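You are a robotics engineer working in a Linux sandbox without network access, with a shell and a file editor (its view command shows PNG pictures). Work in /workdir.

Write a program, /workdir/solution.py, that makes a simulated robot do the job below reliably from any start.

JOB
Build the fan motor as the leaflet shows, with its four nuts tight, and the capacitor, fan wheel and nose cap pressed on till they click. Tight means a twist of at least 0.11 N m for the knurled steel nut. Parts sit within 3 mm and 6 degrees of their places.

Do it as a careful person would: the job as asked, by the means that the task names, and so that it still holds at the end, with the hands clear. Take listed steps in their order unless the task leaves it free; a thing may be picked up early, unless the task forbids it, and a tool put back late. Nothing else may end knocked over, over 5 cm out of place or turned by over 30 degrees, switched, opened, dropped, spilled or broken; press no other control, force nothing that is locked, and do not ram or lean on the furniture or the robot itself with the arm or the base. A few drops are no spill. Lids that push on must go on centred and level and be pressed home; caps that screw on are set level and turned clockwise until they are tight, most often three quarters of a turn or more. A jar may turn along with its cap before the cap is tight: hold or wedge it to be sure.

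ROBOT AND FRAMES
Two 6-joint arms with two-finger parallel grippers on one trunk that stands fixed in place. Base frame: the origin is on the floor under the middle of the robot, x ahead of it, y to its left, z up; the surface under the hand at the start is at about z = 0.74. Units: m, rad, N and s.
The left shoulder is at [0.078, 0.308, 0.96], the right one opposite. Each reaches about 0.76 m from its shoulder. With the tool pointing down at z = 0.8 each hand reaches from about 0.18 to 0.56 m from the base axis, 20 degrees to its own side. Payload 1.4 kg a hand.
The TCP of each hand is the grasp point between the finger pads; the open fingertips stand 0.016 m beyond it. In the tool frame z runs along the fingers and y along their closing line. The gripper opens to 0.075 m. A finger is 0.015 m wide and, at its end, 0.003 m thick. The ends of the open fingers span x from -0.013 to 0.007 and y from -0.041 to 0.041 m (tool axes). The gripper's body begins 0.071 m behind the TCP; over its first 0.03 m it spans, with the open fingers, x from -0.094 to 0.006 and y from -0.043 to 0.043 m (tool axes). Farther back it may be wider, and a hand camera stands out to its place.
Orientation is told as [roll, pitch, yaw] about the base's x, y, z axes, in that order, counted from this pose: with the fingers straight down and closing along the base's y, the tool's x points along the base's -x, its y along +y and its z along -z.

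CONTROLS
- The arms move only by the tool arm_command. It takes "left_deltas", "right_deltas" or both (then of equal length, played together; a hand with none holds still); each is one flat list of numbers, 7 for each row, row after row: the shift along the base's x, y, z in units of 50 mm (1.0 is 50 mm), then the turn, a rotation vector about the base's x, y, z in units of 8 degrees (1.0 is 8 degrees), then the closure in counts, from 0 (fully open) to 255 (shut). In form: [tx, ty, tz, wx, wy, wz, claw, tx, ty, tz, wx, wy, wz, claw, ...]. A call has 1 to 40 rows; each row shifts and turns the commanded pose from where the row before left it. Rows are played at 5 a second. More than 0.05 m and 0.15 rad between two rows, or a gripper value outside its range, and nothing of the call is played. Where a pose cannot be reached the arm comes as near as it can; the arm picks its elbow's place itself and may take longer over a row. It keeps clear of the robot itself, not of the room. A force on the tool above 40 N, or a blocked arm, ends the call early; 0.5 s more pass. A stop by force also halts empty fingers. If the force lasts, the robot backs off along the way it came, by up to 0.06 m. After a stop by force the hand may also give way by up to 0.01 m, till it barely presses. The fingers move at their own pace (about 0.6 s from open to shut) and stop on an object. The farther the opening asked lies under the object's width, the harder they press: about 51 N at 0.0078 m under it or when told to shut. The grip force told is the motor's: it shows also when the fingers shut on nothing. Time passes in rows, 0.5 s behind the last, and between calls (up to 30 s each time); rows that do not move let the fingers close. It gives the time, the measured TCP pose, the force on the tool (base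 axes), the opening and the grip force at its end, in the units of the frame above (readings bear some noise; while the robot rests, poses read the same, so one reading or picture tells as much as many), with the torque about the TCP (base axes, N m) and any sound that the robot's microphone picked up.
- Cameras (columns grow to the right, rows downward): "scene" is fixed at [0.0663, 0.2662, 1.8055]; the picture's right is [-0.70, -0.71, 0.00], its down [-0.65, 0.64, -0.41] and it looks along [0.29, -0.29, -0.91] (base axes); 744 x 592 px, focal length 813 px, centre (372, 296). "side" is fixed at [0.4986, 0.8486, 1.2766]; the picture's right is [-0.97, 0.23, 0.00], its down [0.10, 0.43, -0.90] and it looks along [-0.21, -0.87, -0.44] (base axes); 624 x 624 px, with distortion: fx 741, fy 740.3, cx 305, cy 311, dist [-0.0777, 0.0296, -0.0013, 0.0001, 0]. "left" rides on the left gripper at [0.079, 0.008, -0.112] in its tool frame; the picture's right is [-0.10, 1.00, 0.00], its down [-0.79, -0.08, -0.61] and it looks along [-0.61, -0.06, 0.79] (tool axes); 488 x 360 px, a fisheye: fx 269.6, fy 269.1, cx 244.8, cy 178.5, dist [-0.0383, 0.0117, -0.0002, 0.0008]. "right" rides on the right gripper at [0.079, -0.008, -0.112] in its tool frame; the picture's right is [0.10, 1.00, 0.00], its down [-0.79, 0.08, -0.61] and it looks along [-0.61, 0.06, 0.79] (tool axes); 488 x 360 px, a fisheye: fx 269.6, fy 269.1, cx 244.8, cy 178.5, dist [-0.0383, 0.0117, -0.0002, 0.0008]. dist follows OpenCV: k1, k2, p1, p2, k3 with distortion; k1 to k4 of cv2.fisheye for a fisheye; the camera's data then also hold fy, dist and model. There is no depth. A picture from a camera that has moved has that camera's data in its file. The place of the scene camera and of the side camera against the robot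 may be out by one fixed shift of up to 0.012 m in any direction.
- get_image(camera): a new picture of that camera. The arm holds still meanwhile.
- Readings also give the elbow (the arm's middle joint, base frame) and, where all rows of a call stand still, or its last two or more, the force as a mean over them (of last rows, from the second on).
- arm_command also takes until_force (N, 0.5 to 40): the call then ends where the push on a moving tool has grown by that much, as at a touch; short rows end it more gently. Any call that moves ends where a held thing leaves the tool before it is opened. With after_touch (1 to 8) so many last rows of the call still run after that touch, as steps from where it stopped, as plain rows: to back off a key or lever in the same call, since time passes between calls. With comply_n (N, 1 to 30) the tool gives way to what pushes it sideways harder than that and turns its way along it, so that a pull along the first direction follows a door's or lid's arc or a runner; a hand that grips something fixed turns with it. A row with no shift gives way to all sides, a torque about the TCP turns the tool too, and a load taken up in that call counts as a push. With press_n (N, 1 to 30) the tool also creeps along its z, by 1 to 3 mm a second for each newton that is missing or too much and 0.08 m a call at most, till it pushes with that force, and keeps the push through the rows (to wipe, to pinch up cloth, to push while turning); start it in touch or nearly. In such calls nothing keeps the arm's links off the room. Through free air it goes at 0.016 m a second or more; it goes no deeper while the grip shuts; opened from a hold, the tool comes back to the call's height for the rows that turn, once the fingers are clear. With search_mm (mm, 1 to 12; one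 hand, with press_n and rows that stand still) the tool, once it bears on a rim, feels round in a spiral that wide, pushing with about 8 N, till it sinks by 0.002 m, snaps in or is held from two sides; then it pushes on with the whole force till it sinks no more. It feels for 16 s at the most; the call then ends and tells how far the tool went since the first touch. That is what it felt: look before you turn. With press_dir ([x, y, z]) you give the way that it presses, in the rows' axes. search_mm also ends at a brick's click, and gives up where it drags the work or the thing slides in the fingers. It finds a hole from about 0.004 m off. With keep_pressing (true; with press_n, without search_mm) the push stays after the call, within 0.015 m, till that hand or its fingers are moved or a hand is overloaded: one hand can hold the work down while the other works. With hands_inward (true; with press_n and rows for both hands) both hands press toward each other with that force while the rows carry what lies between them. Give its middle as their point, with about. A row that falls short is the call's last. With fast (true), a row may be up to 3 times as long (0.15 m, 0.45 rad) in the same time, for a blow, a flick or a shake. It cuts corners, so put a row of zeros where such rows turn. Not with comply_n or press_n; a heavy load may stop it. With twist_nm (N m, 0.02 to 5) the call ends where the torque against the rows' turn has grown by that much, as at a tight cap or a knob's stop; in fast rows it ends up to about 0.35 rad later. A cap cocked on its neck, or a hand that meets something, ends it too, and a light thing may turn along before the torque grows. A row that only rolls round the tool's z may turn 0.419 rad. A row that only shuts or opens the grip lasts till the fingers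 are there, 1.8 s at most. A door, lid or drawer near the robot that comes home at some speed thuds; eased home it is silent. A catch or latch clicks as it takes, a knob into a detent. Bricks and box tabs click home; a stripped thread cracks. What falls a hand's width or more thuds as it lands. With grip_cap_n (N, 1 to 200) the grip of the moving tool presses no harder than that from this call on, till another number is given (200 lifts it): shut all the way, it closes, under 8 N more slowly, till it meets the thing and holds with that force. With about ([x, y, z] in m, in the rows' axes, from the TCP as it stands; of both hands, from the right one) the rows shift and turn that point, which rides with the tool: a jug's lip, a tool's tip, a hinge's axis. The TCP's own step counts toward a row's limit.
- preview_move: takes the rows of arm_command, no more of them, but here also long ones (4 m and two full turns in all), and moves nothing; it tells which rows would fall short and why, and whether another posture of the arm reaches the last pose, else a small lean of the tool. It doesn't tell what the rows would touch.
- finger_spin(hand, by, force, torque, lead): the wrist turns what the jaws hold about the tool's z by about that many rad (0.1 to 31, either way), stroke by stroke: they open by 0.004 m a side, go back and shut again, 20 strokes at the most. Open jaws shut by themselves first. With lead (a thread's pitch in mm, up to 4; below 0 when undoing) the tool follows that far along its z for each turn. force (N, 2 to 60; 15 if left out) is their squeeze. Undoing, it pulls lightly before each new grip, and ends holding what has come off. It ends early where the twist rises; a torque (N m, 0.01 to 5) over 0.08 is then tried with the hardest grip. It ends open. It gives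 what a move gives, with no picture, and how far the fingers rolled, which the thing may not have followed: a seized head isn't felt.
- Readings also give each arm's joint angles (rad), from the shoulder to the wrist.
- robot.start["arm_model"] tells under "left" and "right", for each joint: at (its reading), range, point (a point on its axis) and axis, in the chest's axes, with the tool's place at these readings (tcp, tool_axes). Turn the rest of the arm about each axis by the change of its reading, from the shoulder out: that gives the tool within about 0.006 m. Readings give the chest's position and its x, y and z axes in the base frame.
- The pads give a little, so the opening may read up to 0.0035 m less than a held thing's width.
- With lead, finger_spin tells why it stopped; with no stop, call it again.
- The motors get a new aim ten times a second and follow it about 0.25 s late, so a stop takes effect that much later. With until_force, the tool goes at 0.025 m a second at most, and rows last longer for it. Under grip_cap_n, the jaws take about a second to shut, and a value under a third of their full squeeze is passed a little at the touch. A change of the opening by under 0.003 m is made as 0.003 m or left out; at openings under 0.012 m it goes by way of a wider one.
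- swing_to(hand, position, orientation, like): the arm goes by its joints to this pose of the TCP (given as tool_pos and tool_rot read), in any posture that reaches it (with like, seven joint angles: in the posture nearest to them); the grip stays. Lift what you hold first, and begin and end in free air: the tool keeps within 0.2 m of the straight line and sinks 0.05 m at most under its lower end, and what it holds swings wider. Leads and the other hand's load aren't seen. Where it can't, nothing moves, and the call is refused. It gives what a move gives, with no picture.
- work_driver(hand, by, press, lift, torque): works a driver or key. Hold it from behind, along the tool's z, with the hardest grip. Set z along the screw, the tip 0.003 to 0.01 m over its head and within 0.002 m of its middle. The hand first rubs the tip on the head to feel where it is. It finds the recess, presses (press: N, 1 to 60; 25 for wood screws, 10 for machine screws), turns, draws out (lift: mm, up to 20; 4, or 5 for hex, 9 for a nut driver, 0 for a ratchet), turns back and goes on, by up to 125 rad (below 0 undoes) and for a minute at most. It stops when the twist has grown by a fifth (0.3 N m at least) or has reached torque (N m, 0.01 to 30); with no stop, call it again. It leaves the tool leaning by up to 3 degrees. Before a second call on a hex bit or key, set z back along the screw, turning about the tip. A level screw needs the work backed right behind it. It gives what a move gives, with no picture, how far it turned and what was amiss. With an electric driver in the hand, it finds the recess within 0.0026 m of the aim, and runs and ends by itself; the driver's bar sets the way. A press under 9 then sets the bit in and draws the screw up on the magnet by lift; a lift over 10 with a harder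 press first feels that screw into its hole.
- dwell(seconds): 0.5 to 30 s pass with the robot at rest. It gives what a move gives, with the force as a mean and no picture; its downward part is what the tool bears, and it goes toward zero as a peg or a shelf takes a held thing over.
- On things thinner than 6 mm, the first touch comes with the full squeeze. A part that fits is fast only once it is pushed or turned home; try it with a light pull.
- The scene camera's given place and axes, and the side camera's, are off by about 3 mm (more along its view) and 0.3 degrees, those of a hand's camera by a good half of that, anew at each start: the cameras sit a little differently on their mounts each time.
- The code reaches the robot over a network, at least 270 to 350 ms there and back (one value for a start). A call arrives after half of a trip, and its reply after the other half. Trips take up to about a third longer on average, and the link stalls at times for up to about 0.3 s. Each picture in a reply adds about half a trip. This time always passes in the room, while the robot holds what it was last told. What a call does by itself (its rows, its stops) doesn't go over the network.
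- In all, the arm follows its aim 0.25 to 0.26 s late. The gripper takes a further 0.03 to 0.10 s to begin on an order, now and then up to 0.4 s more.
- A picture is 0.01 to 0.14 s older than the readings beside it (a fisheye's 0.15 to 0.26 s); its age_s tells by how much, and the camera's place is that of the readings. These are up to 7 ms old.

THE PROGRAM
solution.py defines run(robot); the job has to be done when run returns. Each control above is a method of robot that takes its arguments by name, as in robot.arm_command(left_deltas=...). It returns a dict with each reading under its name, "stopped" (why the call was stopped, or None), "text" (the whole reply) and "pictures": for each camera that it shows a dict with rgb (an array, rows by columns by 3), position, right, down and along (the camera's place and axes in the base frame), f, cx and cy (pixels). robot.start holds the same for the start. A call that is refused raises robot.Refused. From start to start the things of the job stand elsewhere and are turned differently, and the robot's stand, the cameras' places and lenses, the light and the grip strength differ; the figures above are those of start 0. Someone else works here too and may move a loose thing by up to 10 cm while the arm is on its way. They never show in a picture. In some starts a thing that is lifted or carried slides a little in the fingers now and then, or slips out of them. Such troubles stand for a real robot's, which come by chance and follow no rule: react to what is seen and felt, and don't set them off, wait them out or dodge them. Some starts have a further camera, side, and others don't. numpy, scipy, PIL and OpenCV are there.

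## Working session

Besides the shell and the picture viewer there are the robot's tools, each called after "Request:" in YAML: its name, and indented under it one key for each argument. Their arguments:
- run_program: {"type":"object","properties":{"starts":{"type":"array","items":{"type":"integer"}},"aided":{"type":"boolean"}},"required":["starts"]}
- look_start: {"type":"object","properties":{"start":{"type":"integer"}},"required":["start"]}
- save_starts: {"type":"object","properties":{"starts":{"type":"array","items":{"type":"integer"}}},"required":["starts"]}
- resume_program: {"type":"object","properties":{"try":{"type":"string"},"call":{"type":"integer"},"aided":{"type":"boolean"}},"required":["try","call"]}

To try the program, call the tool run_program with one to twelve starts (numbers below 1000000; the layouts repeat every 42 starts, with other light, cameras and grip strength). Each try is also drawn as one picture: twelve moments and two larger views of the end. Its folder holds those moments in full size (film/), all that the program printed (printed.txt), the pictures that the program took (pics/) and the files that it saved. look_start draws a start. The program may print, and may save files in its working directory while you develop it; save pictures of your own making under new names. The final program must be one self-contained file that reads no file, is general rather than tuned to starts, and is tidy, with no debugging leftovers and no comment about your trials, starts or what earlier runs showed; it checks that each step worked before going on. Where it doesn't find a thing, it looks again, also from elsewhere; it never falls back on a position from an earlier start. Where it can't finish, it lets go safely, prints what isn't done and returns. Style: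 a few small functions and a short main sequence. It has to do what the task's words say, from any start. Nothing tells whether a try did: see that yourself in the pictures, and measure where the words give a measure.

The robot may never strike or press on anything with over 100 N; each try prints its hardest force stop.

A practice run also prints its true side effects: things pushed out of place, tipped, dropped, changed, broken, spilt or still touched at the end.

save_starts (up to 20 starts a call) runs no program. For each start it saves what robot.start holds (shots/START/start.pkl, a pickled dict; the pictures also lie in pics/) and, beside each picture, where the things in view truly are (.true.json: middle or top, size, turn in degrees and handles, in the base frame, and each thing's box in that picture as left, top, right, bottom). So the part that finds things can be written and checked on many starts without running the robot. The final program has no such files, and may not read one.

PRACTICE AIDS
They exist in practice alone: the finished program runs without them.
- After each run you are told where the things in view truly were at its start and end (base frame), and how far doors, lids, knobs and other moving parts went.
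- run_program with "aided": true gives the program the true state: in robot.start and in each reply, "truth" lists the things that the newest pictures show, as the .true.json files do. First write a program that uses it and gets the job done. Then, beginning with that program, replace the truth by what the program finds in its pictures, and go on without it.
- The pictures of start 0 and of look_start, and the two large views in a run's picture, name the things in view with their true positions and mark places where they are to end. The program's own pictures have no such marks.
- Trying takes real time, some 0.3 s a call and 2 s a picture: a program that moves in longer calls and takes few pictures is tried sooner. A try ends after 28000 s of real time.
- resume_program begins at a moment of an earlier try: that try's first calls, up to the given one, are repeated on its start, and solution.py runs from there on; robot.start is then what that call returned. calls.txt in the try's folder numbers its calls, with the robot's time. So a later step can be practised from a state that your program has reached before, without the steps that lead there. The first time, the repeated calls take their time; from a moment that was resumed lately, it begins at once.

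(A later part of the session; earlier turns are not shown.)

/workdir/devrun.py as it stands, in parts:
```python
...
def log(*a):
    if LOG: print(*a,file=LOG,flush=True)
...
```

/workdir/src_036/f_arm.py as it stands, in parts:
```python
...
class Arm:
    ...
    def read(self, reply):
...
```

View /workdir/v/a.jpg

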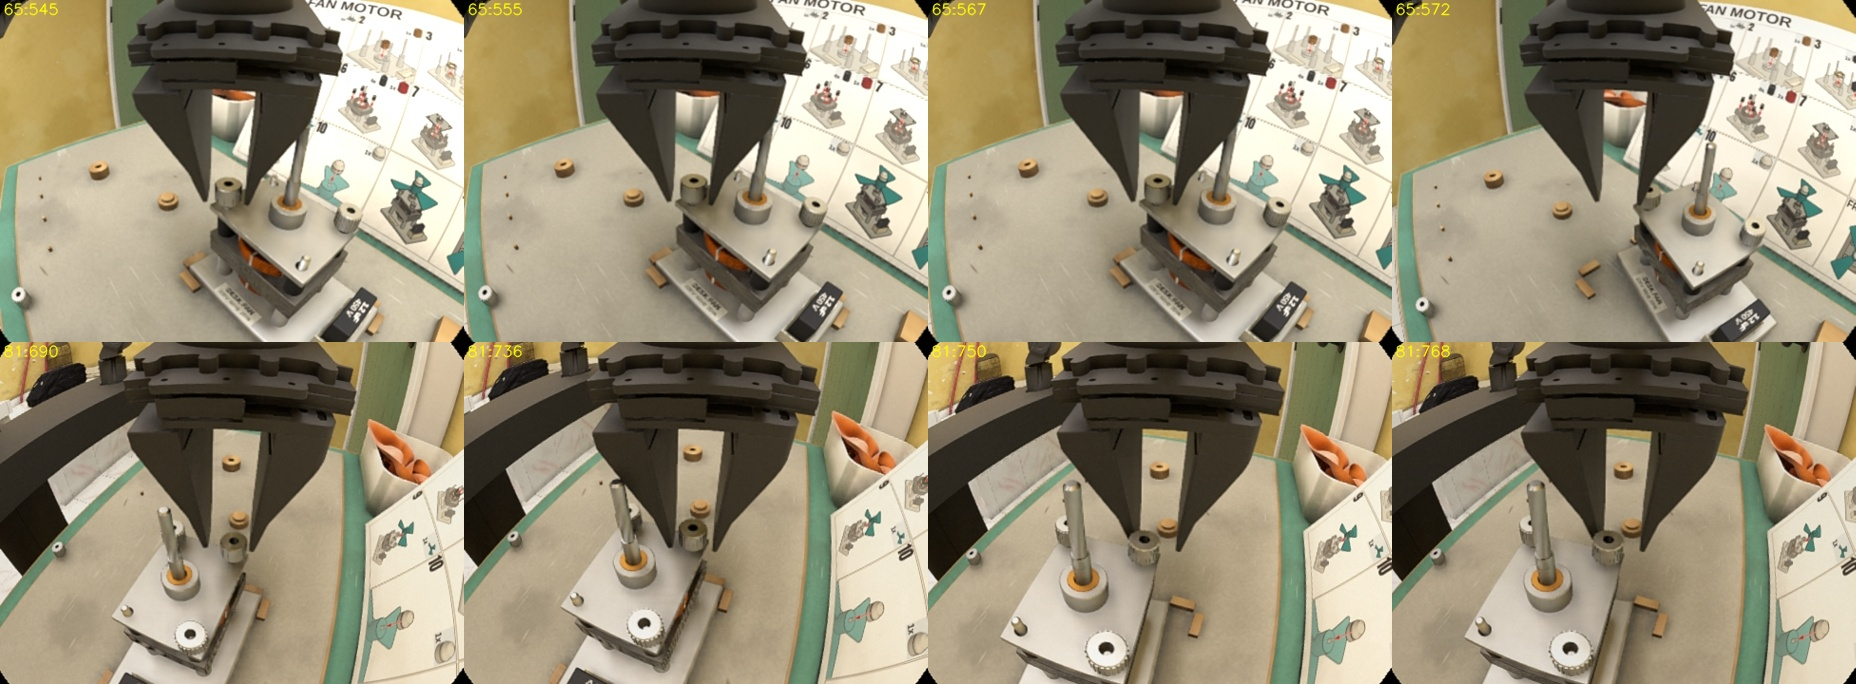

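```bash
cd /workdir && awk '/===== 14nut/{p=1} p' runs/037_start69/log.txt | tail -n +20 | grep -v "^   settle" | cut -c1-170 | tail -75; cat > t84.py <<'E'
import re,glob,sys
import numpy as np
for f in sorted(glob.glob('runs/%s_start*/log.txt'%sys.argv[1])):
    txt=open(f).read()
    for blk in re.split(r'\n  arc ',txt)[1:]:
        blk=re.split(r'=====|TROUBLE',blk)[0]; head=blk.split('\n')[0]; n=int(head.split()[0])
        st=re.findall(r'stroke (\d+) lift (\S+) Mz (\S+) (\d+) \[([^\]]*)\]',blk)
        if not st: continue
        err=np.array([[float(x) for x in s[4].split(',')] for s in st]); mz=[float(s[2]) for s in st]
        looks=np.array([[float(x) for x in m.split(',')][:3] for m in re.findall(r'look q \S+ n \d+ \[([^\]]*)\]',blk)])
        lifts=[float(x) for x in re.findall(r'seated .* lift (\S+)',blk)]
        mq=re.findall(r'motor q (\S+)',blk)
        h=re.findall(r'(\w+) head (\S+) lean (\S+) q \[([^\]]*)\]',head)
        print(f[9:-8],h[0][0][0],'%4s..%4s l%2s'%(h[0][1],h[1][1],h[0][2]),'q3',h[0][3].split(',')[2],h[1][3].split(',')[2],'q4',h[0][3].split(',')[3],h[1][3].split(',')[3],'| l0 %.1f turns %.1f endlift %s'%(lifts[0],(int(st[-1][0])+.5)*(n-1)/24,st[-1][1]),'| err %.1f z %.1f..%.1f look %.1f'%(np.hypot(*err[:,:2].T).max(),err[:,2].min(),err[:,2].max(),np.linalg.norm(looks[2:],axis=1).max() if len(looks)>2 else 0),'Mz',mz[-5:],'mq',mq[0],mq[-1])
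E
python3 t84.py 037
```

```text
  press 10 [3.1, 0.6, -1.4, 0.3, -1.2, 0.0] [ 1.9  1.3 12.4] False
  press 12 [3.4, 0.5, -1.9, 0.2, -1.3, 0.1] [-5.2 -3.2 11.5] False
  press 14 [3.4, 0.8, -2.4, 0.1, -1.3, 0.1] [-2.3 -0.9 14.8] False
  press 16 [3.8, 0.4, -2.7, 0.1, -1.6, 0.0] [-1.2 -1.9 16.3] False
  press 18 [4.2, 0.1, -3.0, 0.1, -1.6, 0.0] [-4.1 -1.8 18.8] False
  press 20 [4.5, 0.0, -3.9, 0.1, -1.6, 0.0] [-9.7 -4.7 19.3] False
  press 22 [4.6, 0.3, -4.4, 0.1, -1.9, 0.0] [-6.4 -3.3 22.2] False
  press 24 [5.0, 0.2, -4.9, 0.1, -2.0, -0.0] [-12.7  -6.3  23.8] False
  press 26 [5.1, 0.2, -5.6, 0.1, -2.1, -0.1] [-9.6 -4.3 26.2] False
  press 28 [5.6, 0.5, -6.2, -0.1, -2.1, -0.1] [-9.2 -3.8 26.5] False
  HEARD snap call 990
   look q 0.23 n 1049 [-1.2, -0.3, -1.3, -0.0, 0.3, 0.0]
   look q 0.34 n 1040 [2.9, -0.2, 3.4, 0.2, -0.7, -0.1]
   motor q 0.17 n 662 [0.1, -0.1, -0.0, 0.0, 0.0, -0.0] [0.8, -0.4, -0.0, -0.0, 0.0, -0.7]
  watch firm 0.26 n 270 [-0.1, 0.1, 0.1, -0.1, -0.8, -0.0] slid 0.59 [0.4, 0.3, 0.1, 2.1, -5.6, 0.2]
   look q 0.37 n 1031 [1.7, 1.3, 3.7, 0.3, -0.5, -0.0]
   motor q 0.19 n 632 [0.4, 0.5, 0.0, -0.0, 0.0, 0.1] [0.8, -0.4, -0.0, -0.0, 0.0, -0.7]
  watch firm 0.61 n 272 [-0.0, 0.1, -0.0, 0.2, -0.1, 0.1] slid 0.61 [0.1, 0.1, -0.1, 0.2, -0.1, 0.1]
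  hover [1. 0.] [-8.2, -5.0, 32.6, -1.0, 1.6, -0.0]
  sink to 26.6 [-4.7, -3.9, 29.7, -0.7, 1.1, -0.1] [ 5.8  3.4 -9.3]
  rubbed      [-4.9, -3.5, 26.5, -0.8, 1.3, -0.0] [14.4  9.5 -9.2]
  sink to 20.5 [-6.2, -4.2, 18.9, -0.8, 1.1, -0.1] [14.2 10.5 -9.2]
  sink to 12.9 [-5.0, -4.5, 14.9, -0.5, 1.0, -0.1] [ -8.2  -5.6 -15. ]
  sink to 7.9 [-4.3, -3.7, 11.1, -0.6, 1.0, -0.1] [-4.  -2.7 -9. ]
  rubbed      [-1.7, -2.0, 11.4, -0.4, 0.1, -0.2] [ 5.   3.7 -6.3]
  rubbed      [-1.2, -2.7, 11.7, -0.4, 0.2, -0.1] [ 0.9  0.2 -9.6]
   look q 0.39 n 1026 [2.1, 0.2, 3.4, 0.3, -0.3, 0.0]
   motor q 0.22 n 628 [0.3, -0.2, 0.0, 0.0, 0.0, 0.1] [0.8, -0.4, -0.0, -0.0, 0.0, -0.7]
  watch firm 0.60 n 271 [0.0, 0.0, -0.0, 0.1, -0.0, 0.1] slid 0.60 [0.1, 0.1, -0.1, 0.1, -0.1, 0.1]
   look q 0.36 n 1024 [-0.8, 1.1, 0.7, -0.0, -0.1, 0.1]
   motor q 0.20 n 635 [-0.6, -0.0, -0.0, -0.0, -0.0, -0.0] [0.8, -0.4, -0.0, -0.0, 0.0, -0.7]
  watch firm 0.60 n 270 [0.0, -0.0, -0.0, 0.0, 0.0, 0.0] slid 0.60 [0.2, -0.0, -0.1, 0.0, 0.0, 0.0]
  hover [0. 0.] [-7.9, -5.0, 11.7, -0.9, 1.5, -0.1]
  sink to 5.7 [-3.5, -3.5, 9.7, -0.5, 0.5, -0.2] [10.4  7.2 -1.6]
  rubbed      [-2.0, -1.7, 10.2, -0.4, 0.2, -0.0] [ 9.8  7.3 -2.2]
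  rubbed      [-0.0, -1.3, 9.7, -0.2, -0.1, 0.0] [ 1.9  0.5 -5.4]
   look q 0.35 n 1043 [0.7, 0.5, 1.2, 0.1, -0.2, 0.0]
   motor q 0.18 n 641 [-0.5, -0.2, -0.0, 0.0, -0.0, 0.0] [0.8, -0.4, -0.0, -0.0, 0.0, -0.7]
  watch firm 0.57 n 272 [-0.0, 0.0, -0.0, -0.1, 0.3, 0.0] slid 0.57 [0.0, 0.0, -0.0, -0.1, 0.4, 0.0]
   look q 0.35 n 1030 [0.1, 0.8, 1.7, 0.1, -0.3, -0.0]
   motor q 0.17 n 634 [-0.7, 0.4, -0.0, -0.0, -0.0, 0.2] [0.8, -0.4, -0.0, -0.0, 0.0, -0.7]
  watch firm 0.59 n 271 [0.0, -0.0, 0.0, -0.0, -0.0, 0.0] slid 0.59 [0.1, -0.0, -0.0, -0.0, -0.0, 0.0]
  hover [0.  0.8] [-4.7, -3.4, 13.7, -0.9, 1.2, -0.1]
  sink to 5.2 [-3.8, -3.2, 9.1, -0.3, 0.4, -0.0] [ 1.8  1.9 -2.4]
  rubbed      [-3.7, -3.2, 9.1, -0.2, 0.4, -0.0] [ 2.9  1.5 -0.4]
FAILED Traceback (most recent call last):
  File "solution.py", line 1744, in go_on
    try: install(cell,kind,kind.seats[k])
         ~~~~~~~^^^^^^^^^^^^^^^^^^^^^^^^^
  File "solution.py", line 1632, in install
    advance(cell, kind, seat)
    ~~~~~~~^^^^^^^^^^^^^^^^^^
  File "solution.py", line 1617, in advance
    (insert if move.way == "seat" else set_down)(cell, move.arm, move.goal)
    ~~~~~~~~~~~~~~~~~~~~~~~~~~~~~~~~~~~~~~~~~~~~^^^^^^^^^^^^^^^^^^^^^^^^^^^
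  File "solution.py", line 1552, in insert
    (start_nut if kind is NUT else lower)(cell, arm, seat)
    ~~~~~~~~~~~~~~~~~~~~~~~~~~~~~~~~~~~~~^^^^^^^^^^^^^^^^^
  File "solution.py", line 1483, in lower
    sunk = sink(arm, pose, height)
  File "solution.py", line 1446, in sink
    arm.go(goal, speed=0.015)
    ~~~~~~^^^^^^^^^^^^^^^^^^^
  File "solution.py", line 836, in go
    self.play([self.aim] * (opening is not None) + self.aims_through(stops, speed))
    ~~~~~~~~~^^^^^^^^^^^^^^^^^^^^^^^^^^^^^^^^^^^^^^^^^^^^^^^^^^^^^^^^^^^^^^^^^^^^^^
  File "solution.py", line 795, in play
    self.read(self.robot.arm_command(**{self.side + "_deltas": deltas}))
              ~~~~~~~~~~~~~~~~~~~~~~^^^^^^^^^^^^^^^^^^^^^^^^^^^^^^^^^^^
  File "solution.py", line 1677, in g
    if time.time()-T0>LIMIT['real']: raise RuntimeError('out of real time')
                                     ^^^^^^^^^^^^^^^^^^^^^^^^^^^^^^^^^^^^^^
RuntimeError: out of real time

CHECKPOINT fail call 1031 t 2403.1 real 6013 cpu 277
start59 r   90..  15 l45 q3  -0.9  0.0 q4  1.2  0.1 | l0 3.5 turns 6.4 endlift -0.60 | err 3.6 z -3.9..0.9 look 5.0 Mz [0.13, 0.14, 0.32, 0.12, 0.34] mq 0.27 0.46
start59 l   14.. -90 l30 q3  -0.8  -0.9 q4  1.0  1.0 | l0 4.8 turns 6.3 endlift -0.19 | err 2.6 z -2.6..4.3 look 1.8 Mz [0.07, 0.06, 0.18, 0.26, 0.39] mq 0.56 0.57
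start59 l  -14.. -89 l45 q3  -0.2  -0.9 q4  0.2  0.8 | l0 5.0 turns 6.4 endlift -0.11 | err 5.1 z -1.2..2.9 look 1.3 Mz [0.08, 0.08, 0.23, 0.05, 0.33] mq 0.53 0.55
start62 r  120..  15 l25 q3  -0.5  -0.0 q4  1.2  0.5 | l0 4.3 turns 6.0 endlift -0.71 | err 2.6 z -1.2..1.8 look 0.9 Mz [0.08, 0.12, 0.14, 0.3, 0.3] mq 0.53 0.57
start62 l   29..-120 l25 q3  -0.3  -0.4 q4  1.0  1.2 | l0 4.4 turns 6.0 endlift -0.17 | err 1.5 z -1.6..0.4 look 0.8 Mz [0.11, 0.12, 0.31, 0.21, 0.38] mq 0.63 0.62
start62 r  104..  14 l10 q3  -0.9  -0.9 q4  1.3  1.2 | l0 4.2 turns 6.1 endlift -0.74 | err 2.7 z -1.0..3.1 look 2.6 Mz [0.13, 0.17, 0.37, 0.21, 0.48] mq 0.50 0.49
start62 r  119.. -30 l25 q3  -0.2  -0.1 q4  1.0  0.8 | l0 4.7 turns 6.0 endlift -0.23 | err 2.8 z -1.0..1.0 look 1.1 Mz [0.1, 0.08, 0.18, 0.28, 0.36] mq 0.54 0.54
start63 r   90..  15 l30 q3  -0.9  -0.3 q4  1.2  0.5 | l0 4.7 turns 5.9 endlift -0.23 | err 3.6 z -2.7..3.5 look 2.2 Mz [0.04, 0.03, 0.13, 0.34, 0.34] mq 0.49 0.58
start63 l   14.. -90 l35 q3  -0.8  -0.9 q4  1.0  1.0 | l0 4.5 turns 6.6 endlift -0.32 | err 4.6 z -1.6..4.5 look 1.4 Mz [0.21, 0.47, 0.25, 0.23, 0.48] mq 0.58 0.57
start63 l  -15.. -90 l55 q3  -0.1  -0.8 q4  -0.1  0.8 | l0 4.7 turns 6.4 endlift -0.72 | err 2.2 z -1.9..2.3 look 1.1 Mz [0.03, 0.19, 0.35, 0.18, 0.34] mq 0.60 0.54
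start63 r  104.. -45 l25 q3  -0.7  -0.6 q4  1.2  1.1 | l0 4.5 turns 6.5 endlift -0.17 | err 3.2 z -0.8..1.2 look 1.4 Mz [0.19, 0.36, 0.23, 0.05, 0.27] mq 0.57 0.56
start64 r  105..  15 l25 q3  -0.5  -0.0 q4  1.2  0.5 | l0 4.2 turns 6.1 endlift -0.52 | err 3.2 z -1.4..0.7 look 2.0 Mz [0.1, 0.13, 0.17, 0.27, 0.31] mq 0.55 0.58
start64 r   44.. -75 l20 q3  -0.1  -0.5 q4  0.7  1.3 | l0 4.4 turns 7.2 endlift -0.36 | err 2.8 z -2.0..1.0 look 0.8 Mz [0.05, 0.16, 0.21, 0.47, 0.42] mq 0.52 0.56
start64 r  104.. -45 l10 q3  -0.8  -0.8 q4  1.3  1.3 | l0 3.9 turns 6.0 endlift -0.72 | err 1.8 z -1.7..1.8 look 2.0 Mz [0.03, 0.09, 0.13, 0.3, 0.38] mq 0.46 0.50
start64 r  104.. -45 l25 q3  -0.2  -0.1 q4  1.0  0.8 | l0 4.3 turns 6.0 endlift -0.44 | err 3.0 z -1.0..0.9 look 1.3 Mz [0.07, 0.13, 0.27, 0.06, 0.4] mq 0.53 0.55
start65 r   45.. -89 l 0 q3  -0.8  -0.4 q4  1.3  1.1 | l0 4.6 turns 6.2 endlift 0.11 | err 2.1 z -2.4..1.3 look 1.5 Mz [0.19, 0.1, -0.06, 0.29, 0.42] mq 0.51 0.51
start65 r   44.. -75 l20 q3  0.0  -0.3 q4  0.7  1.2 | l0 4.4 turns 4.8 endlift 1.48 | err 20.6 z -1.3..8.7 look 1.0 Mz [0.07, 0.03, 0.1, 0.7, 0.03] mq 0.48 0.53
start66 r  105..  15 l25 q3  -0.6  -0.1 q4  1.3  0.6 | l0 4.0 turns 6.1 endlift -0.39 | err 3.1 z -1.4..2.2 look 2.6 Mz [0.17, 0.41, 0.12, 0.15, 0.26] mq 0.57 0.59
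start66 l   14..-105 l35 q3  -0.8  -0.8 q4  1.0  1.0 | l0 4.7 turns 6.2 endlift -0.18 | err 3.3 z -2.2..2.6 look 1.6 Mz [0.1, 0.15, 0.35, 0.18, 0.44] mq 0.59 0.60
start66 r  104.. -45 l10 q3  -0.9  -0.9 q4  1.4  1.3 | l0 4.1 turns 6.0 endlift -0.64 | err 1.8 z -1.4..0.9 look 1.7 Mz [0.07, 0.05, 0.09, 0.25, 0.49] mq 0.52 0.53
start66 r  104.. -45 l25 q3  -0.2  -0.1 q4  1.1  0.9 | l0 4.2 turns 6.0 endlift -0.59 | err 2.1 z -1.2..0.7 look 1.1 Mz [0.06, 0.1, 0.2, 0.33, 0.56] mq 0.56 0.56
start69 r   90..  15 l40 q3  -0.8  -0.1 q4  1.0  0.3 | l0 4.6 turns 6.1 endlift -0.03 | err 3.0 z -1.2..4.5 look 1.5 Mz [0.05, 0.13, 0.18, 0.26, 0.39] mq 0.54 0.48
start69 l   30..-104 l30 q3  -0.6  -0.8 q4  1.0  1.2 | l0 4.8 turns 6.2 endlift -0.28 | err 2.5 z -1.7..1.9 look 2.4 Mz [0.1, 0.11, 0.14, 0.25, 0.39] mq 0.59 0.60
start69 l  -14.. -89 l35 q3  -0.3  -1.0 q4  0.4  1.1 | l0 4.6 turns 6.1 endlift -0.21 | err 8.2 z -0.7..7.0 look 1.6 Mz [0.09, 0.11, 0.26, 0.18, 0.27] mq 0.53 0.57
start69 r  104.. -45 l30 q3  -0.9  -0.9 q4  1.2  1.2 | l0 4.7 turns 6.0 endlift -0.21 | err 3.0 z -0.8..4.0 look 1.1 Mz [0.05, 0.11, 0.24, 0.16, 0.43] mq 0.50 0.50
start71 r   89..  14 l45 q3  -0.8  -0.1 q4  1.0  0.1 | l0 4.9 turns 6.4 endlift -0.00 | err 3.4 z -1.3..1.9 look 1.8 Mz [0.21, 0.33, 0.2, 0.2, 0.38] mq 0.46 0.48
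start71 l   30..-104 l25 q3  -0.7  -0.9 q4  1.0  1.2 | l0 4.4 turns 6.2 endlift -0.50 | err 4.0 z -1.5..4.3 look 1.8 Mz [0.21, 0.22, 0.38, 0.12, 0.38] mq 0.51 0.54
start71 l  -14.. -89 l35 q3  -0.3  -0.9 q4  0.4  1.0 | l0 4.5 turns 6.1 endlift -0.21 | err 9.2 z -0.5..8.0 look 1.8 Mz [0.05, 0.11, 0.28, 0.25, 0.28] mq 0.47 0.51
start71 r   89.. -30 l25 q3  -0.8  -0.8 q4  1.1  1.1 | l0 4.5 turns 6.2 endlift -0.40 | err 3.0 z -0.8..2.8 look 1.1 Mz [0.07, 0.08, 0.28, 0.17, 0.45] mq 0.51 0.53
start75 r   45.. -74 l 0 q3  -0.3  0.0 q4  1.1  1.0 | l0 4.1 turns 6.2 endlift -0.83 | err 2.4 z -2.5..0.2 look 1.9 Mz [0.09, 0.22, 0.43, 0.16, 0.42] mq 0.51 0.51
start75 l   15..-134 l25 q3  -0.1  -0.2 q4  0.8  1.1 | l0 4.8 turns 6.0 endlift 0.04 | err 2.7 z -1.1..1.4 look 0.9 Mz [0.06, -0.01, 0.19, 0.32, 0.45] mq 0.54 0.54
start75 r  104.. -45 l 0 q3  -0.4  -0.3 q4  1.1  1.1 | l0 3.4 turns 6.5 endlift -0.31 | err 3.0 z -2.9..1.3 look 2.8 Mz [0.09, 0.08, 0.09, 0.26, 0.48] mq 0.48 0.51
start75 r  119.. -30 l25 q3  0.2  0.3 q4  0.9  0.7 | l0 4.6 turns 6.0 endlift -0.32 | err 1.9 z -0.8..1.0 look 0.9 Mz [0.09, 0.08, 0.1, 0.1, 0.18] mq 0.51 0.50
start79 r   60.. -74 l10 q3  -0.1  -0.1 q4  0.9  1.0 | l0 4.3 turns 5.8 endlift -0.42 | err 3.0 z -2.1..1.5 look 1.5 Mz [0.08, 0.09, 0.13, 0.29, 0.38] mq 0.50 0.53
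start79 l   29..-120 l30 q3  -0.9  -0.8 q4  1.3  1.2 | l0 5.0 turns 6.5 endlift -0.14 | err 3.1 z -1.5..3.7 look 0.7 Mz [0.09, 0.11, 0.18, 0.37, 0.32] mq 0.52 0.52
start79 r  104.. -45 l10 q3  -0.3  -0.3 q4  1.0  1.0 | l0 4.0 turns 6.0 endlift -0.84 | err 2.0 z -1.7..1.4 look 1.7 Mz [0.12, 0.14, 0.37, 0.12, 0.44] mq 0.49 0.52
start79 r  104.. -45 l25 q3  0.1  0.2 q4  0.9  0.8 | l0 4.8 turns 6.5 endlift -0.15 | err 3.0 z -1.4..0.7 look 1.4 Mz [0.12, 0.23, 0.37, 0.07, 0.33] mq 0.55 0.56
start81 r  105..  15 l25 q3  -0.4  -0.0 q4  1.2  0.6 | l0 3.8 turns 6.1 endlift -0.98 | err 2.7 z -1.2..1.1 look 2.0 Mz [0.06, 0.11, 0.17, 0.34, 0.42] mq 0.53 0.55
start81 l   29..-120 l25 q3  -0.5  -0.5 q4  1.0  1.1 | l0 4.7 turns 6.0 endlift -0.08 | err 2.4 z -1.2..1.9 look 1.1 Mz [0.03, 0.14, 0.19, 0.29, 0.5] mq 0.60 0.58
start81 r  104.. -45 l10 q3  -0.8  -0.8 q4  1.3  1.4 | l0 3.7 turns 1.0 endlift 2.73 | err 3.4 z -2.4..-0.1 look 5.5 Mz [0.02, 0.07, 0.06] mq 0.48 0.54
start81 r  104.. -45 l10 q3  -0.8  -0.8 q4  1.4  1.4 | l0 2.3 turns 4.4 endlift 0.84 | err 17.2 z -2.6..1.2 look 4.6 Mz [0.04, 0.05, 0.04, -0.01, 0.03] mq 0.54 0.17
start81 r  105.. -44 l10 q3  -0.8  -0.8 q4  1.4  1.4 | l0 -0.5 turns 0.6 endlift -1.11 | err 13.7 z -0.5..0.4 look 0.9 Mz [0.05, 0.01, 0.04, 0.04, 0.05] mq 0.35 0.35
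```

```bash
cd /workdir && wc -l src/*.py && cat src/a_head.py src/f_arm.py src/g_cell.py
```

```text
   76 src/a_head.py
   82 src/b_shape.py
  151 src/c_vision.py
  152 src/d_parts.py
   46 src/e_chain.py
  179 src/e_find.py
  174 src/f_arm.py
  195 src/g_cell.py
  206 src/h_plan.py
  393 src/i_work.py
 1654 total
"""Builds the fan motor of the leaflet with two arms, guided by their hand cameras.

All places are in the bench frame: its origin lies on the mat under the motor's shaft, x points
away from the robot, y to its left, z up. Sizes of parts are written in mm, all else is in m and rad.
"""
import functools
import itertools
from collections import namedtuple
from contextlib import suppress

import cv2
import numpy as np
from scipy.spatial import ConvexHull
from scipy.spatial.distance import cdist
from scipy.spatial.transform import Rotation

MM, DEG = 1e-3, np.pi / 180
X, Y, Z = np.eye(3)
RANDOM = np.random.default_rng(0)


class Trouble(Exception):
    """A step did not work."""


# ---------------------------------------------------------------- poses

def frame(shift=(0, 0, 0), turn=(0, 0, 0)):
    """The 4 x 4 pose with this shift and this rotation vector."""
    pose = np.eye(4)
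    pose[:3, :3], pose[:3, 3] = cv2.Rodrigues(np.array(turn, float))[0], shift
    return pose


inv = np.linalg.inv


def carry(pose, points):
    return np.asarray(points) @ pose[:3, :3].T + pose[:3, 3]


def rotvec(pose):
    return Rotation.from_matrix(pose[:3, :3]).as_rotvec()


def twist(step, centre):
    """The motion that turns by step[3:] about a centre and shifts by step[:3]."""
    return frame(centre + step[:3], step[3:]) @ frame(-centre)


def raised(poses, height):
    return frame(Z * height) @ poses


def gap_between(goal, pose):
    """The shift and the turn that take pose to goal."""
    return np.r_[goal[:3, 3] - pose[:3, 3], rotvec(goal @ inv(pose))]


def skew(v):
    return np.cross(np.eye(3), v)


def unit(v):
    return v / (np.linalg.norm(v, axis=-1, keepdims=True) + 1e-12)


def size(v):
    return float(np.linalg.norm(v))


def spread(across, up, tilt, spin):
    """The covariance of a pose, from its doubts in mm and degrees."""
    return np.diag(np.square([across * MM, across * MM, up * MM, tilt * DEG, tilt * DEG, spin * DEG]))


# ---------------------------------------------------------------- an arm that learns its own errors

DOWN = np.diag([-1.0, 1.0, -1.0, 1.0])
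WIDEST = 0.0752
AT_EASE = angles_for(frame(0.24 * X) @ DOWN)
ERRORS = np.array([
    (0.025, 0.025, 0.006, 0.015, 0.015, 0.02),  # the robot's stand against the bench
    (0.015, 0.015, 0.02, 0.045, 0.045, 0.035),  # the joints' zeros
    (1e-5, 0.001, 0.001, 0.008, 0.02, 1e-5),  # their give under the arm's weight, per N m
    (0.001, 0.001, 0.001, 0.003, 0.003, 0.003),  # the hand against the last joint
    (0.0025, 0.001, 0.0012, 0.002, 0.002, 0.002),  # play, which changes as the joints move
]).ravel()
PLAY = np.array([0.006, 0.05, 0.05, 0.08, 0.08, 0.08])  # the travel over which it changes


class Arm:
    """One arm. Readings and aims are in the robot's frame, tool poses in the bench frame."""

    def __init__(self, robot, side):
        self.robot, self.side, self.mount = robot, side, MOUNTS[side]
        self.shoulder = frame((0.06, 0.3 if side == "left" else -0.3, 0.96))
        self.stand, self.base, self.errors, self.doubt = np.eye(4), np.eye(4), np.zeros(30), np.diag(ERRORS ** 2)
        self.claw, self.part, self.hold, self.angles, self.clicked = 0, None, None, None, False
        self.read(robot.start)
        self.aim, self.lead = self.reading, np.zeros(6)
        fingers = Fit([View(robot.start["pictures"][side], self.mount, [])], hand(self.opening), spread(1.5, 1.5, 0.2, 0.2),
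                      self.mount[:3, 3])
        self.mount = inv(fingers.motion) @ self.mount

    def read(self, reply):
        self.reading = frame(reply[self.side + "_tool_pos"])
        self.reading[:3, :3] = Rotation.from_euler("xyz", reply[self.side + "_tool_rot"]).as_matrix() @ DOWN[:3, :3]
        self.opening, self.reply = reply[self.side + "_finger_gap"], reply
        self.listen(reply)
        angles = angles_for(inv(self.shoulder) @ self.reading)
        if self.angles is not None:
            self.forget(np.maximum(np.abs(angles - self.angles) - 0.001, 0) / PLAY)
        self.angles = angles

    def listen(self, reply):
        self.clicked |= any(sound in str(reply.get("heard")) for sound in ("snap", "click"))

    def forget(self, share):
        """Makes the play in the joints uncertain again."""
        keep = np.r_[np.ones(24), np.exp(-share * np.ones(6))]
        self.errors = self.errors * keep
        self.doubt = self.doubt * np.outer(keep, keep) + np.diag((1 - keep ** 2) * ERRORS ** 2)

    def tool_at(self, angles, errors=None):
        """Where the tool truly is at these readings of the joints."""
        stand, zero, give, flange, play = (self.errors if errors is None else errors).reshape(5, 6)
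        bent = chain(angles + zero + play + give * weight_torques(angles))[6]
        return frame(stand[:3], stand[3:]) @ self.stand @ self.shoulder @ bent @ frame(flange[:3], flange[3:])

    def angles_to(self, tools, near=None, reach=1.0):
        """The readings of the joints at which the tool truly has these poses."""
        stand, zero, give, flange, play = self.errors.reshape(5, 6)
        bent = angles_for(inv(self.footing @ self.shoulder) @ tools @ inv(frame(flange[:3], flange[3:])), reach)
        return bent - zero - play - give * weight_torques(bent - zero if near is None else near)

    @property
    def footing(self):
        return frame(self.errors[:3], self.errors[3:6]) @ self.stand

    def adopt(self, errors, doubt):
        """Takes on new errors. The robot's frame follows, by way of the posture in which the readings are true."""
        self.errors, self.doubt = errors, doubt
        self.base = frame((self.tool_at(AT_EASE) - self.shoulder @ chain(AT_EASE)[6])[:3, 3])

    @property
    def tool(self):
        return self.tool_at(self.angles)

    def riders(self):
        """The bodies that move with the tool, in its frame."""
        return hand(self.opening) + [(CAMERA, np.eye(4))] + self.load()

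    def load(self):
        return [(self.part.kind.solids, self.hold)] if self.part else []

    def view(self, reply=None):
        reply = reply or self.robot.get_image(camera=self.side)
        self.listen(reply)
        pose = self.tool @ self.mount
        return View(reply["pictures"][self.side], pose, moved(inv(pose), moved(self.tool, hand(self.opening)) + [(TRUNK, self.base)]))

    def locate(self, view, bodies, others=(), tries=400):
        """Fits known bodies to the view; gives the fit and the errors of the arm that follow from it."""
        tool = self.tool
        slopes = np.array([gap_between(self.tool_at(self.angles, self.errors + 1e-5 * e), tool)
                           for e in np.eye(30)]).T * 1e5
        doubt = slopes @ self.doubt @ slopes.T
        wide = 2 * doubt + spread(0.5, 0.5, 0.15, 0.15)
        fit = Fit([view], bodies, wide, tool[:3, 3], others, tries)
        gain = self.doubt @ slopes.T @ inv(np.eye(6) + fit.info @ (doubt + spread(0.1, 0.1, 0.05, 0.05)))
        pull = (fit.info + inv(wide)) @ gap_between(inv(fit.motion) @ tool, tool)
        return fit, (self.errors + gain @ pull, self.doubt - gain @ fit.info @ slopes @ self.doubt)

    def play(self, aims):
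        """Plays rows through these aims."""
        rows = []
        for aim in aims:
            step = gap_between(aim, self.aim)
            count = int(max(size(step[:3]) / 0.049, size(step[3:]) / 0.149)) + 1
            rows += [[*step[:3] / 0.05 / count, *step[3:] / (8 * DEG) / count, self.claw]] * count
            self.aim = aim
        for first in range(0, len(rows), 40):
            deltas = [float(value) for row in rows[first:first + 40] for value in row]
            self.read(self.robot.arm_command(**{self.side + "_deltas": deltas}))
            if self.reply["stopped"]:
                break
        if stop := self.reply["stopped"] or size((self.aim - self.reading)[:3, 3]) > 0.04 and "fell short":
            self.aim = self.reading
            self.rest()
            raise Trouble("the %s arm %s" % (self.side, stop))

    def rest(self):
        """Sets the aim where the tool is, so that the arm no longer pushes."""
        aim, self.lead = self.reading, np.zeros(6)
        turn = Rotation.from_matrix(aim[:3, :3] @ DOWN[:3, :3]).as_euler("xyz")
        with suppress(self.robot.Refused):
            self.read(self.robot.swing_to(hand=self.side, position=aim[:3, 3].tolist(), orientation=turn.tolist(),
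                                          like=list(self.reply[self.side + "_joint angles"])))
            self.aim = aim

    def aim_for(self, angles):
        return self.shoulder @ chain(angles + self.lead)[6]

    def aims_through(self, stops, speed):
        """Aims along a path through these joint angles."""
        aims, last = [], angles_for(inv(self.shoulder) @ self.aim) - self.lead
        for stop in np.clip(np.reshape(stops, (-1, 6)), LIMITS[:, 0] + 0.01, LIMITS[:, 1] - 0.01):
            fine = [self.aim_for(last + (stop - last) * k / 8) for k in range(9)]
            steps = np.array([gap_between(b, a) for a, b in zip(fine, fine[1:])]).reshape(8, 2, 3)
            count = int(max(8 * (np.linalg.norm(steps, axis=2) / (speed / 5, 0.145)).max(), abs(stop - last)[2] / 0.09)) + 1
            aims += [self.aim_for(last + (stop - last) * (k + 1) / count) for k in range(count)]
            last = stop
        return aims

    def go(self, *goals, speed=0.07, opening=None):
        """Moves the tool along straight lines through some poses; with an opening, sets the fingers to it first."""
        stops, last = [], self.tool
        if opening is not None:
            self.claw = round(255 * float(np.clip(1 - opening / WIDEST, 0, 1)))
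        for goal in goals:
            step = gap_between(goal, last)
            count = int(size(step[:3]) / 0.025 + size(step[3:]) / 0.29) + 1
            stops += [self.angles_to(twist(step * (k + 1) / count, last[:3, 3]) @ last, reach=FULL_REACH) for k in range(count)]
            last = goal
        self.play([self.aim] * (opening is not None) + self.aims_through(stops, speed))

    def above(self, pose, height):
        """A tool pose so much higher; beside the robot's trunk also farther out."""
        return frame((0.6 * height * (pose[0, 3] < self.base[0, 3] + 0.185), 0, height)) @ pose

    def learn(self, goal, share):
        """Makes the aim lead the tool by a share of what it lacks to a pose."""
        self.lead = np.clip(self.lead + share * (self.angles_to(goal) - self.angles), -2.5 * DEG, 2.5 * DEG)

    def settle(self, goal, within, tries=3):
        """Comes down on a pose in free air, from above since the joints stick where they reverse. Tells whether it is near."""
        for _ in range(tries):
            self.go(raised(goal, 0.008), raised(goal, 0.008), goal, speed=0.025)
            miss = gap_between(goal, self.tool)
            self.learn(goal, 0.9 if size(miss[:3]) > 2 * MM else 0.5)
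            if size(miss[:2]) < within and abs(miss[2]) < 1.5 * MM:
                break
        log('   settle',six(miss)[:3],'lead',(self.lead/DEG).round(1))
        return size(miss[:3]) < 4 * MM

    def feel(self, name):
        return np.array(self.reply[self.side + "_" + name])


# ---------------------------------------------------------------- the work place

EXTREMES = np.array([(0.102, y, -0.105, 1) for y in (-0.024, 0.024)] + [(-0.094, 0, -0.051, 1)])


def hand_poses(point, headings, leans):
    """Tool poses at a point, for all these headings and forward leans of the fingers."""
    return np.array([frame(point, Z * heading) @ frame(turn=-Y * lean) @ DOWN for heading in headings for lean in leans])


def steps_to(length, longest):
    """Equal steps from above zero to a length."""
    return np.linspace(0, length, 2 + int(length / longest))[1:] if length > MM else []


def strain(arm, tools, lean=20 * DEG):
    """How awkward these tool poses are for the arm, given the best lean or None; infinite where it cannot take them."""
    angles = arm.angles_to(tools, near=arm.angles)
    room, tilt = leeway(angles), np.arccos(np.clip(-tools[..., 2, 2], -1, 1))
    cost = (np.maximum(0.3 - room, 0) / 0.15) ** 2 + angles ** 2 @ (0.3, 0, 0, 0, 0.5, 0.2)
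    cost += 0 if lean is None else ((tilt - lean) / (20 * DEG)) ** 2
    extremes = np.swapaxes(tools @ EXTREMES.T, -1, -2)
    return np.where((room > 0.04) & (extremes[..., 2] > floor_at(extremes)).all(-1), cost, np.inf)


class Cell:
    """The robot at its bench, with all that is known about the parts."""

    def __init__(self, robot):
        self.robot, self.arms = robot, [Arm(robot, side) for side in MOUNTS]
        self.parts, self.motor, self.turns = [], np.eye(4), itertools.cycle((0, 0.9, -0.9))
        self.duds = [np.array([x, y, 0]) * MM * 0.98 for x in MAT[0] for y in MAT[1]]  # where faint finds are no parts
        self.failed = []  # the arms and tool poses that did not work for the present part

    def built(self, but=None):
        seated = [p for p in self.parts if p.seat is not None and p is not but]
        return [(BASE, self.motor)] + [(p.kind.solids, self.motor @ p.seat) for p in seated]

    def loose(self):
        return [p for p in self.parts if p.seat is None and all(p is not arm.part for arm in self.arms)]

    def in_the_way(self):
        """The parts that may hide the bench or the motor."""
        return [p.body for p in self.loose()] + [body for arm in self.arms for body in moved(arm.tool, arm.load())]

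    def bodies(self, but=None):
        return [(BENCH, np.eye(4))] + self.built(but) + [p.body for p in self.loose() if p is not but]

    def room(self, arm, but=None):
        """All that stands still."""
        return self.bodies(but) + [(TRUNK, arm.base)]

    def other(self, arm):
        return self.arms[arm is self.arms[0]]

    def find_bench(self):
        """Finds the bench in front of the robot, in the first pictures."""
        for arm in self.arms:
            found = []
            for x, y in itertools.product(np.arange(0.30, 0.65, 0.08), np.arange(-0.25, 0.1, 0.08)):
                arm.stand = frame((-x, -y, -0.74 + TABLE))
                fit, state = arm.locate(arm.view(self.robot.start), self.bodies())
                found.append((fit.quality * min(fit.count, 300), arm.stand, state))
            _, arm.stand, state = max(found, key=lambda f: f[0])
            arm.adopt(*state)
            arm.rest()

    def look(self, arm):
        """Takes a picture and learns from it where the hand is."""
        other = self.other(arm)
        for _ in range(2):
            view = arm.view()
            if other.part:
                view.riders += moved(inv(view.pose) @ other.tool, hand(other.opening) + [(CAMERA, np.eye(4))])
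            fit, state = arm.locate(view, [(BENCH, np.eye(4))] + self.built(), self.in_the_way())
            if fit.quality > 0.27:
                arm.adopt(*state)
                view.pose = arm.tool @ arm.mount
                break
            arm.forget(1)
        return view

    def find_motor(self, view):
        """Follows the motor within the play of its jig."""
        fit = Fit([view], self.built(), spread(0.5, 0.01, 0.01, 0.3), self.motor[:3, 3], self.in_the_way(), 30)
        log('   motor q %.2f n %d'%(fit.quality,fit.count),six(fit.step),six(gap_between(self.motor,np.eye(4))))
        if fit.quality > 0.23:
            self.motor = fit.motion @ self.motor

    def travel(self, arm, goal):
        """Takes the hand to a pose, over all that is in the way."""
        if not self.other(arm).part:
            with suppress(Trouble):
                self.park(self.other(arm))
        self.cross(arm, goal)

    def around(self, arm):
        """All that a hand may run into."""
        other = self.other(arm)
        return Obstacles(self.room(arm) + moved(other.tool, other.riders()))

    def cross(self, arm, goal):
        start, world, riders = arm.tool, self.around(arm), Obstacles(arm.riders())
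        ends = np.array([start, goal])
        end_gaps = np.array([world.gaps_to(riders, pose).min() for pose in ends])
        level = max(start[2, 3], goal[2, 3])
        if size(goal[:2, 3] - start[:2, 3]) > 0.06:
            tallest = max([0.04] + [carry(p.pose, p.kind.corners)[:, 2].max() for p in self.loose()])
            level = max(level, tallest + 0.025 + start[2, 3] - carry(start, riders.points)[:, 2].min())
        ways = []
        for top in *(level + np.arange(0, 0.2, 0.03)), -1:
            up, down = ([arm.angles_to(arm.above(pose, h), reach=EASY_REACH) for h in steps_to(top - pose[2, 3], 0.04)] for pose in ends)
            stops = np.clip([*up, *down[::-1], arm.angles_to(goal, reach=FULL_REACH)], LIMITS[:, 0] + 0.02, LIMITS[:, 1] - 0.02)
            tools = np.array([arm.tool_at(q) for a, b in zip([arm.angles, *stops], stops)
                              for q in np.linspace(a, b, 2 + int(size(b - a) / 0.06))[1:]])
            gaps = np.array([world.gaps_to(riders, tool).min() for tool in tools])
            needs = np.minimum(0.018, (end_gaps - 2 * MM + 0.4 * cdist(tools[:, :2, 3], ends[:, :2, 3])).min(1))
            ways.append((gaps.min() > min(0, end_gaps[0] - MM), (gaps - needs).min(), stops))
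            if ways[-1][0] and ways[-1][1] > 0:
                break
        free, margin, stops = max(ways, key=lambda way: way[:2])
        log('   cross ends',np.round(end_gaps*1000,1),'margin %.1f top %.3f'%(margin*1000,top))
        if not free or end_gaps[1] < -MM:
            raise Trouble("there is no free way")
        aims = arm.aims_through(stops, 0.14 if margin > 0 else 0.07)
        arm.play(aims + aims[-1:])
        arm.lead += 0.8 * (stops[-1] - arm.angles)

    def open_clear(self, arm, opening):
        """Opens the fingers, after lifting them to where they have room."""
        if opening > arm.opening:
            world, fingers = self.around(arm), swept_hand(arm.opening, opening)
            height = next((h for h in np.arange(0, 0.15, 0.01) if world.gaps_to(fingers, arm.above(arm.tool, h)).min() > 0.006), 0)
            if height:
                arm.go(arm.above(arm.tool, height))
        arm.go(opening=opening)

    def park(self, arm):
        side = np.sign(arm.shoulder[1, 3])
        goal = arm.base @ hand_poses((0.27, side * 0.44, 1.0), [side * 0.5], [0.15])[0]
        if size(goal[:3, 3] - arm.tool[:3, 3]) > 0.03:
            self.cross(arm, goal)

    def look_at(self, point, turn):
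        """A view down on a point from a safe height; with turn, from one side."""
        tools = hand_poses(point, np.arange(-12, 12) * 15 * DEG, np.arange(-25, 45, 5) * DEG)
        sight = tools[:, :3, :3] @ (-0.31, 0, 0.95)
        eye = tools[:, :3, :3] @ (0.079, 0, -0.112)
        tools[:, :3, 3] += sight * (np.maximum(0.18 + eye[:, 2:], 0.1) - point[2]) / sight[:, 2:] - eye
        best = (np.inf, None, None)
        for arm in self.arms:
            world, riders = Obstacles(self.room(arm)), Obstacles(arm.riders())
            cost = strain(arm, tools, 0) + (arm.angles_to(tools, arm.angles)[:, 5] - turn) ** 2
            for k in np.argsort(cost):
                if cost[k] >= best[0]:
                    break
                screened = hidden([(TRUNK, arm.base)], (tools[k] @ arm.mount)[:3, 3], point[None] - 0.02 * X)[0]
                if not screened and world.gaps_to(riders, tools[k]).min() > 0.019:
                    best = (cost[k], arm, tools[k])
        if best[1] is None:
            raise Trouble("no hand can look there")
        self.travel(*best[1:])
        return self.look(best[1])

    def survey(self):
        """Looks over the whole bench, each time from another side, for all parts that are not in the motor."""
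        rows = zip((0.32, 0.17, 0.02, -0.13, -0.28, -0.43), itertools.cycle([(-0.21, 0.01), (0.01, -0.21)]))
        turn = next(self.turns)
        views = [self.look_at(np.array([x, y, 0]), turn) for y, xs in rows for x in xs]
        self.parts = [p for p in self.parts if p.seat is not None]
        wanted = [kind for kind in STEPS for _ in kind.seats[sum(p.kind is kind for p in self.parts):]]
        self.parts += seek_all(views, wanted, self.room(self.arms[0]), self.duds)
        log_survey(self,views)

    def find_again(self, part):
        """Looks for a part round the place where it was last seen."""
        views = [self.look_at(part.middle * (1, 1, 0), turn) for turn in (-0.6, 0.6)]
        self.parts.remove(part)
        self.parts = seek_all(views, [part.kind], self.room(self.arms[0]), self.duds, part.middle) + self.parts
        log_found(self,views,part)

    def find(self, kind):
        """The plainest loose part of this kind; one that a hand has been at is looked for anew."""
        for part in self.loose():
            if part.home is not None:
                self.find_again(part)
        for surveys in range(4):
            if parts := [part for part in self.loose() if part.kind is kind]:
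                return max(parts, key=lambda part: part.quality)
            if surveys > 1:
                self.duds = []
            self.survey()
        raise Trouble("no %s is to be seen" % kind.name)
```

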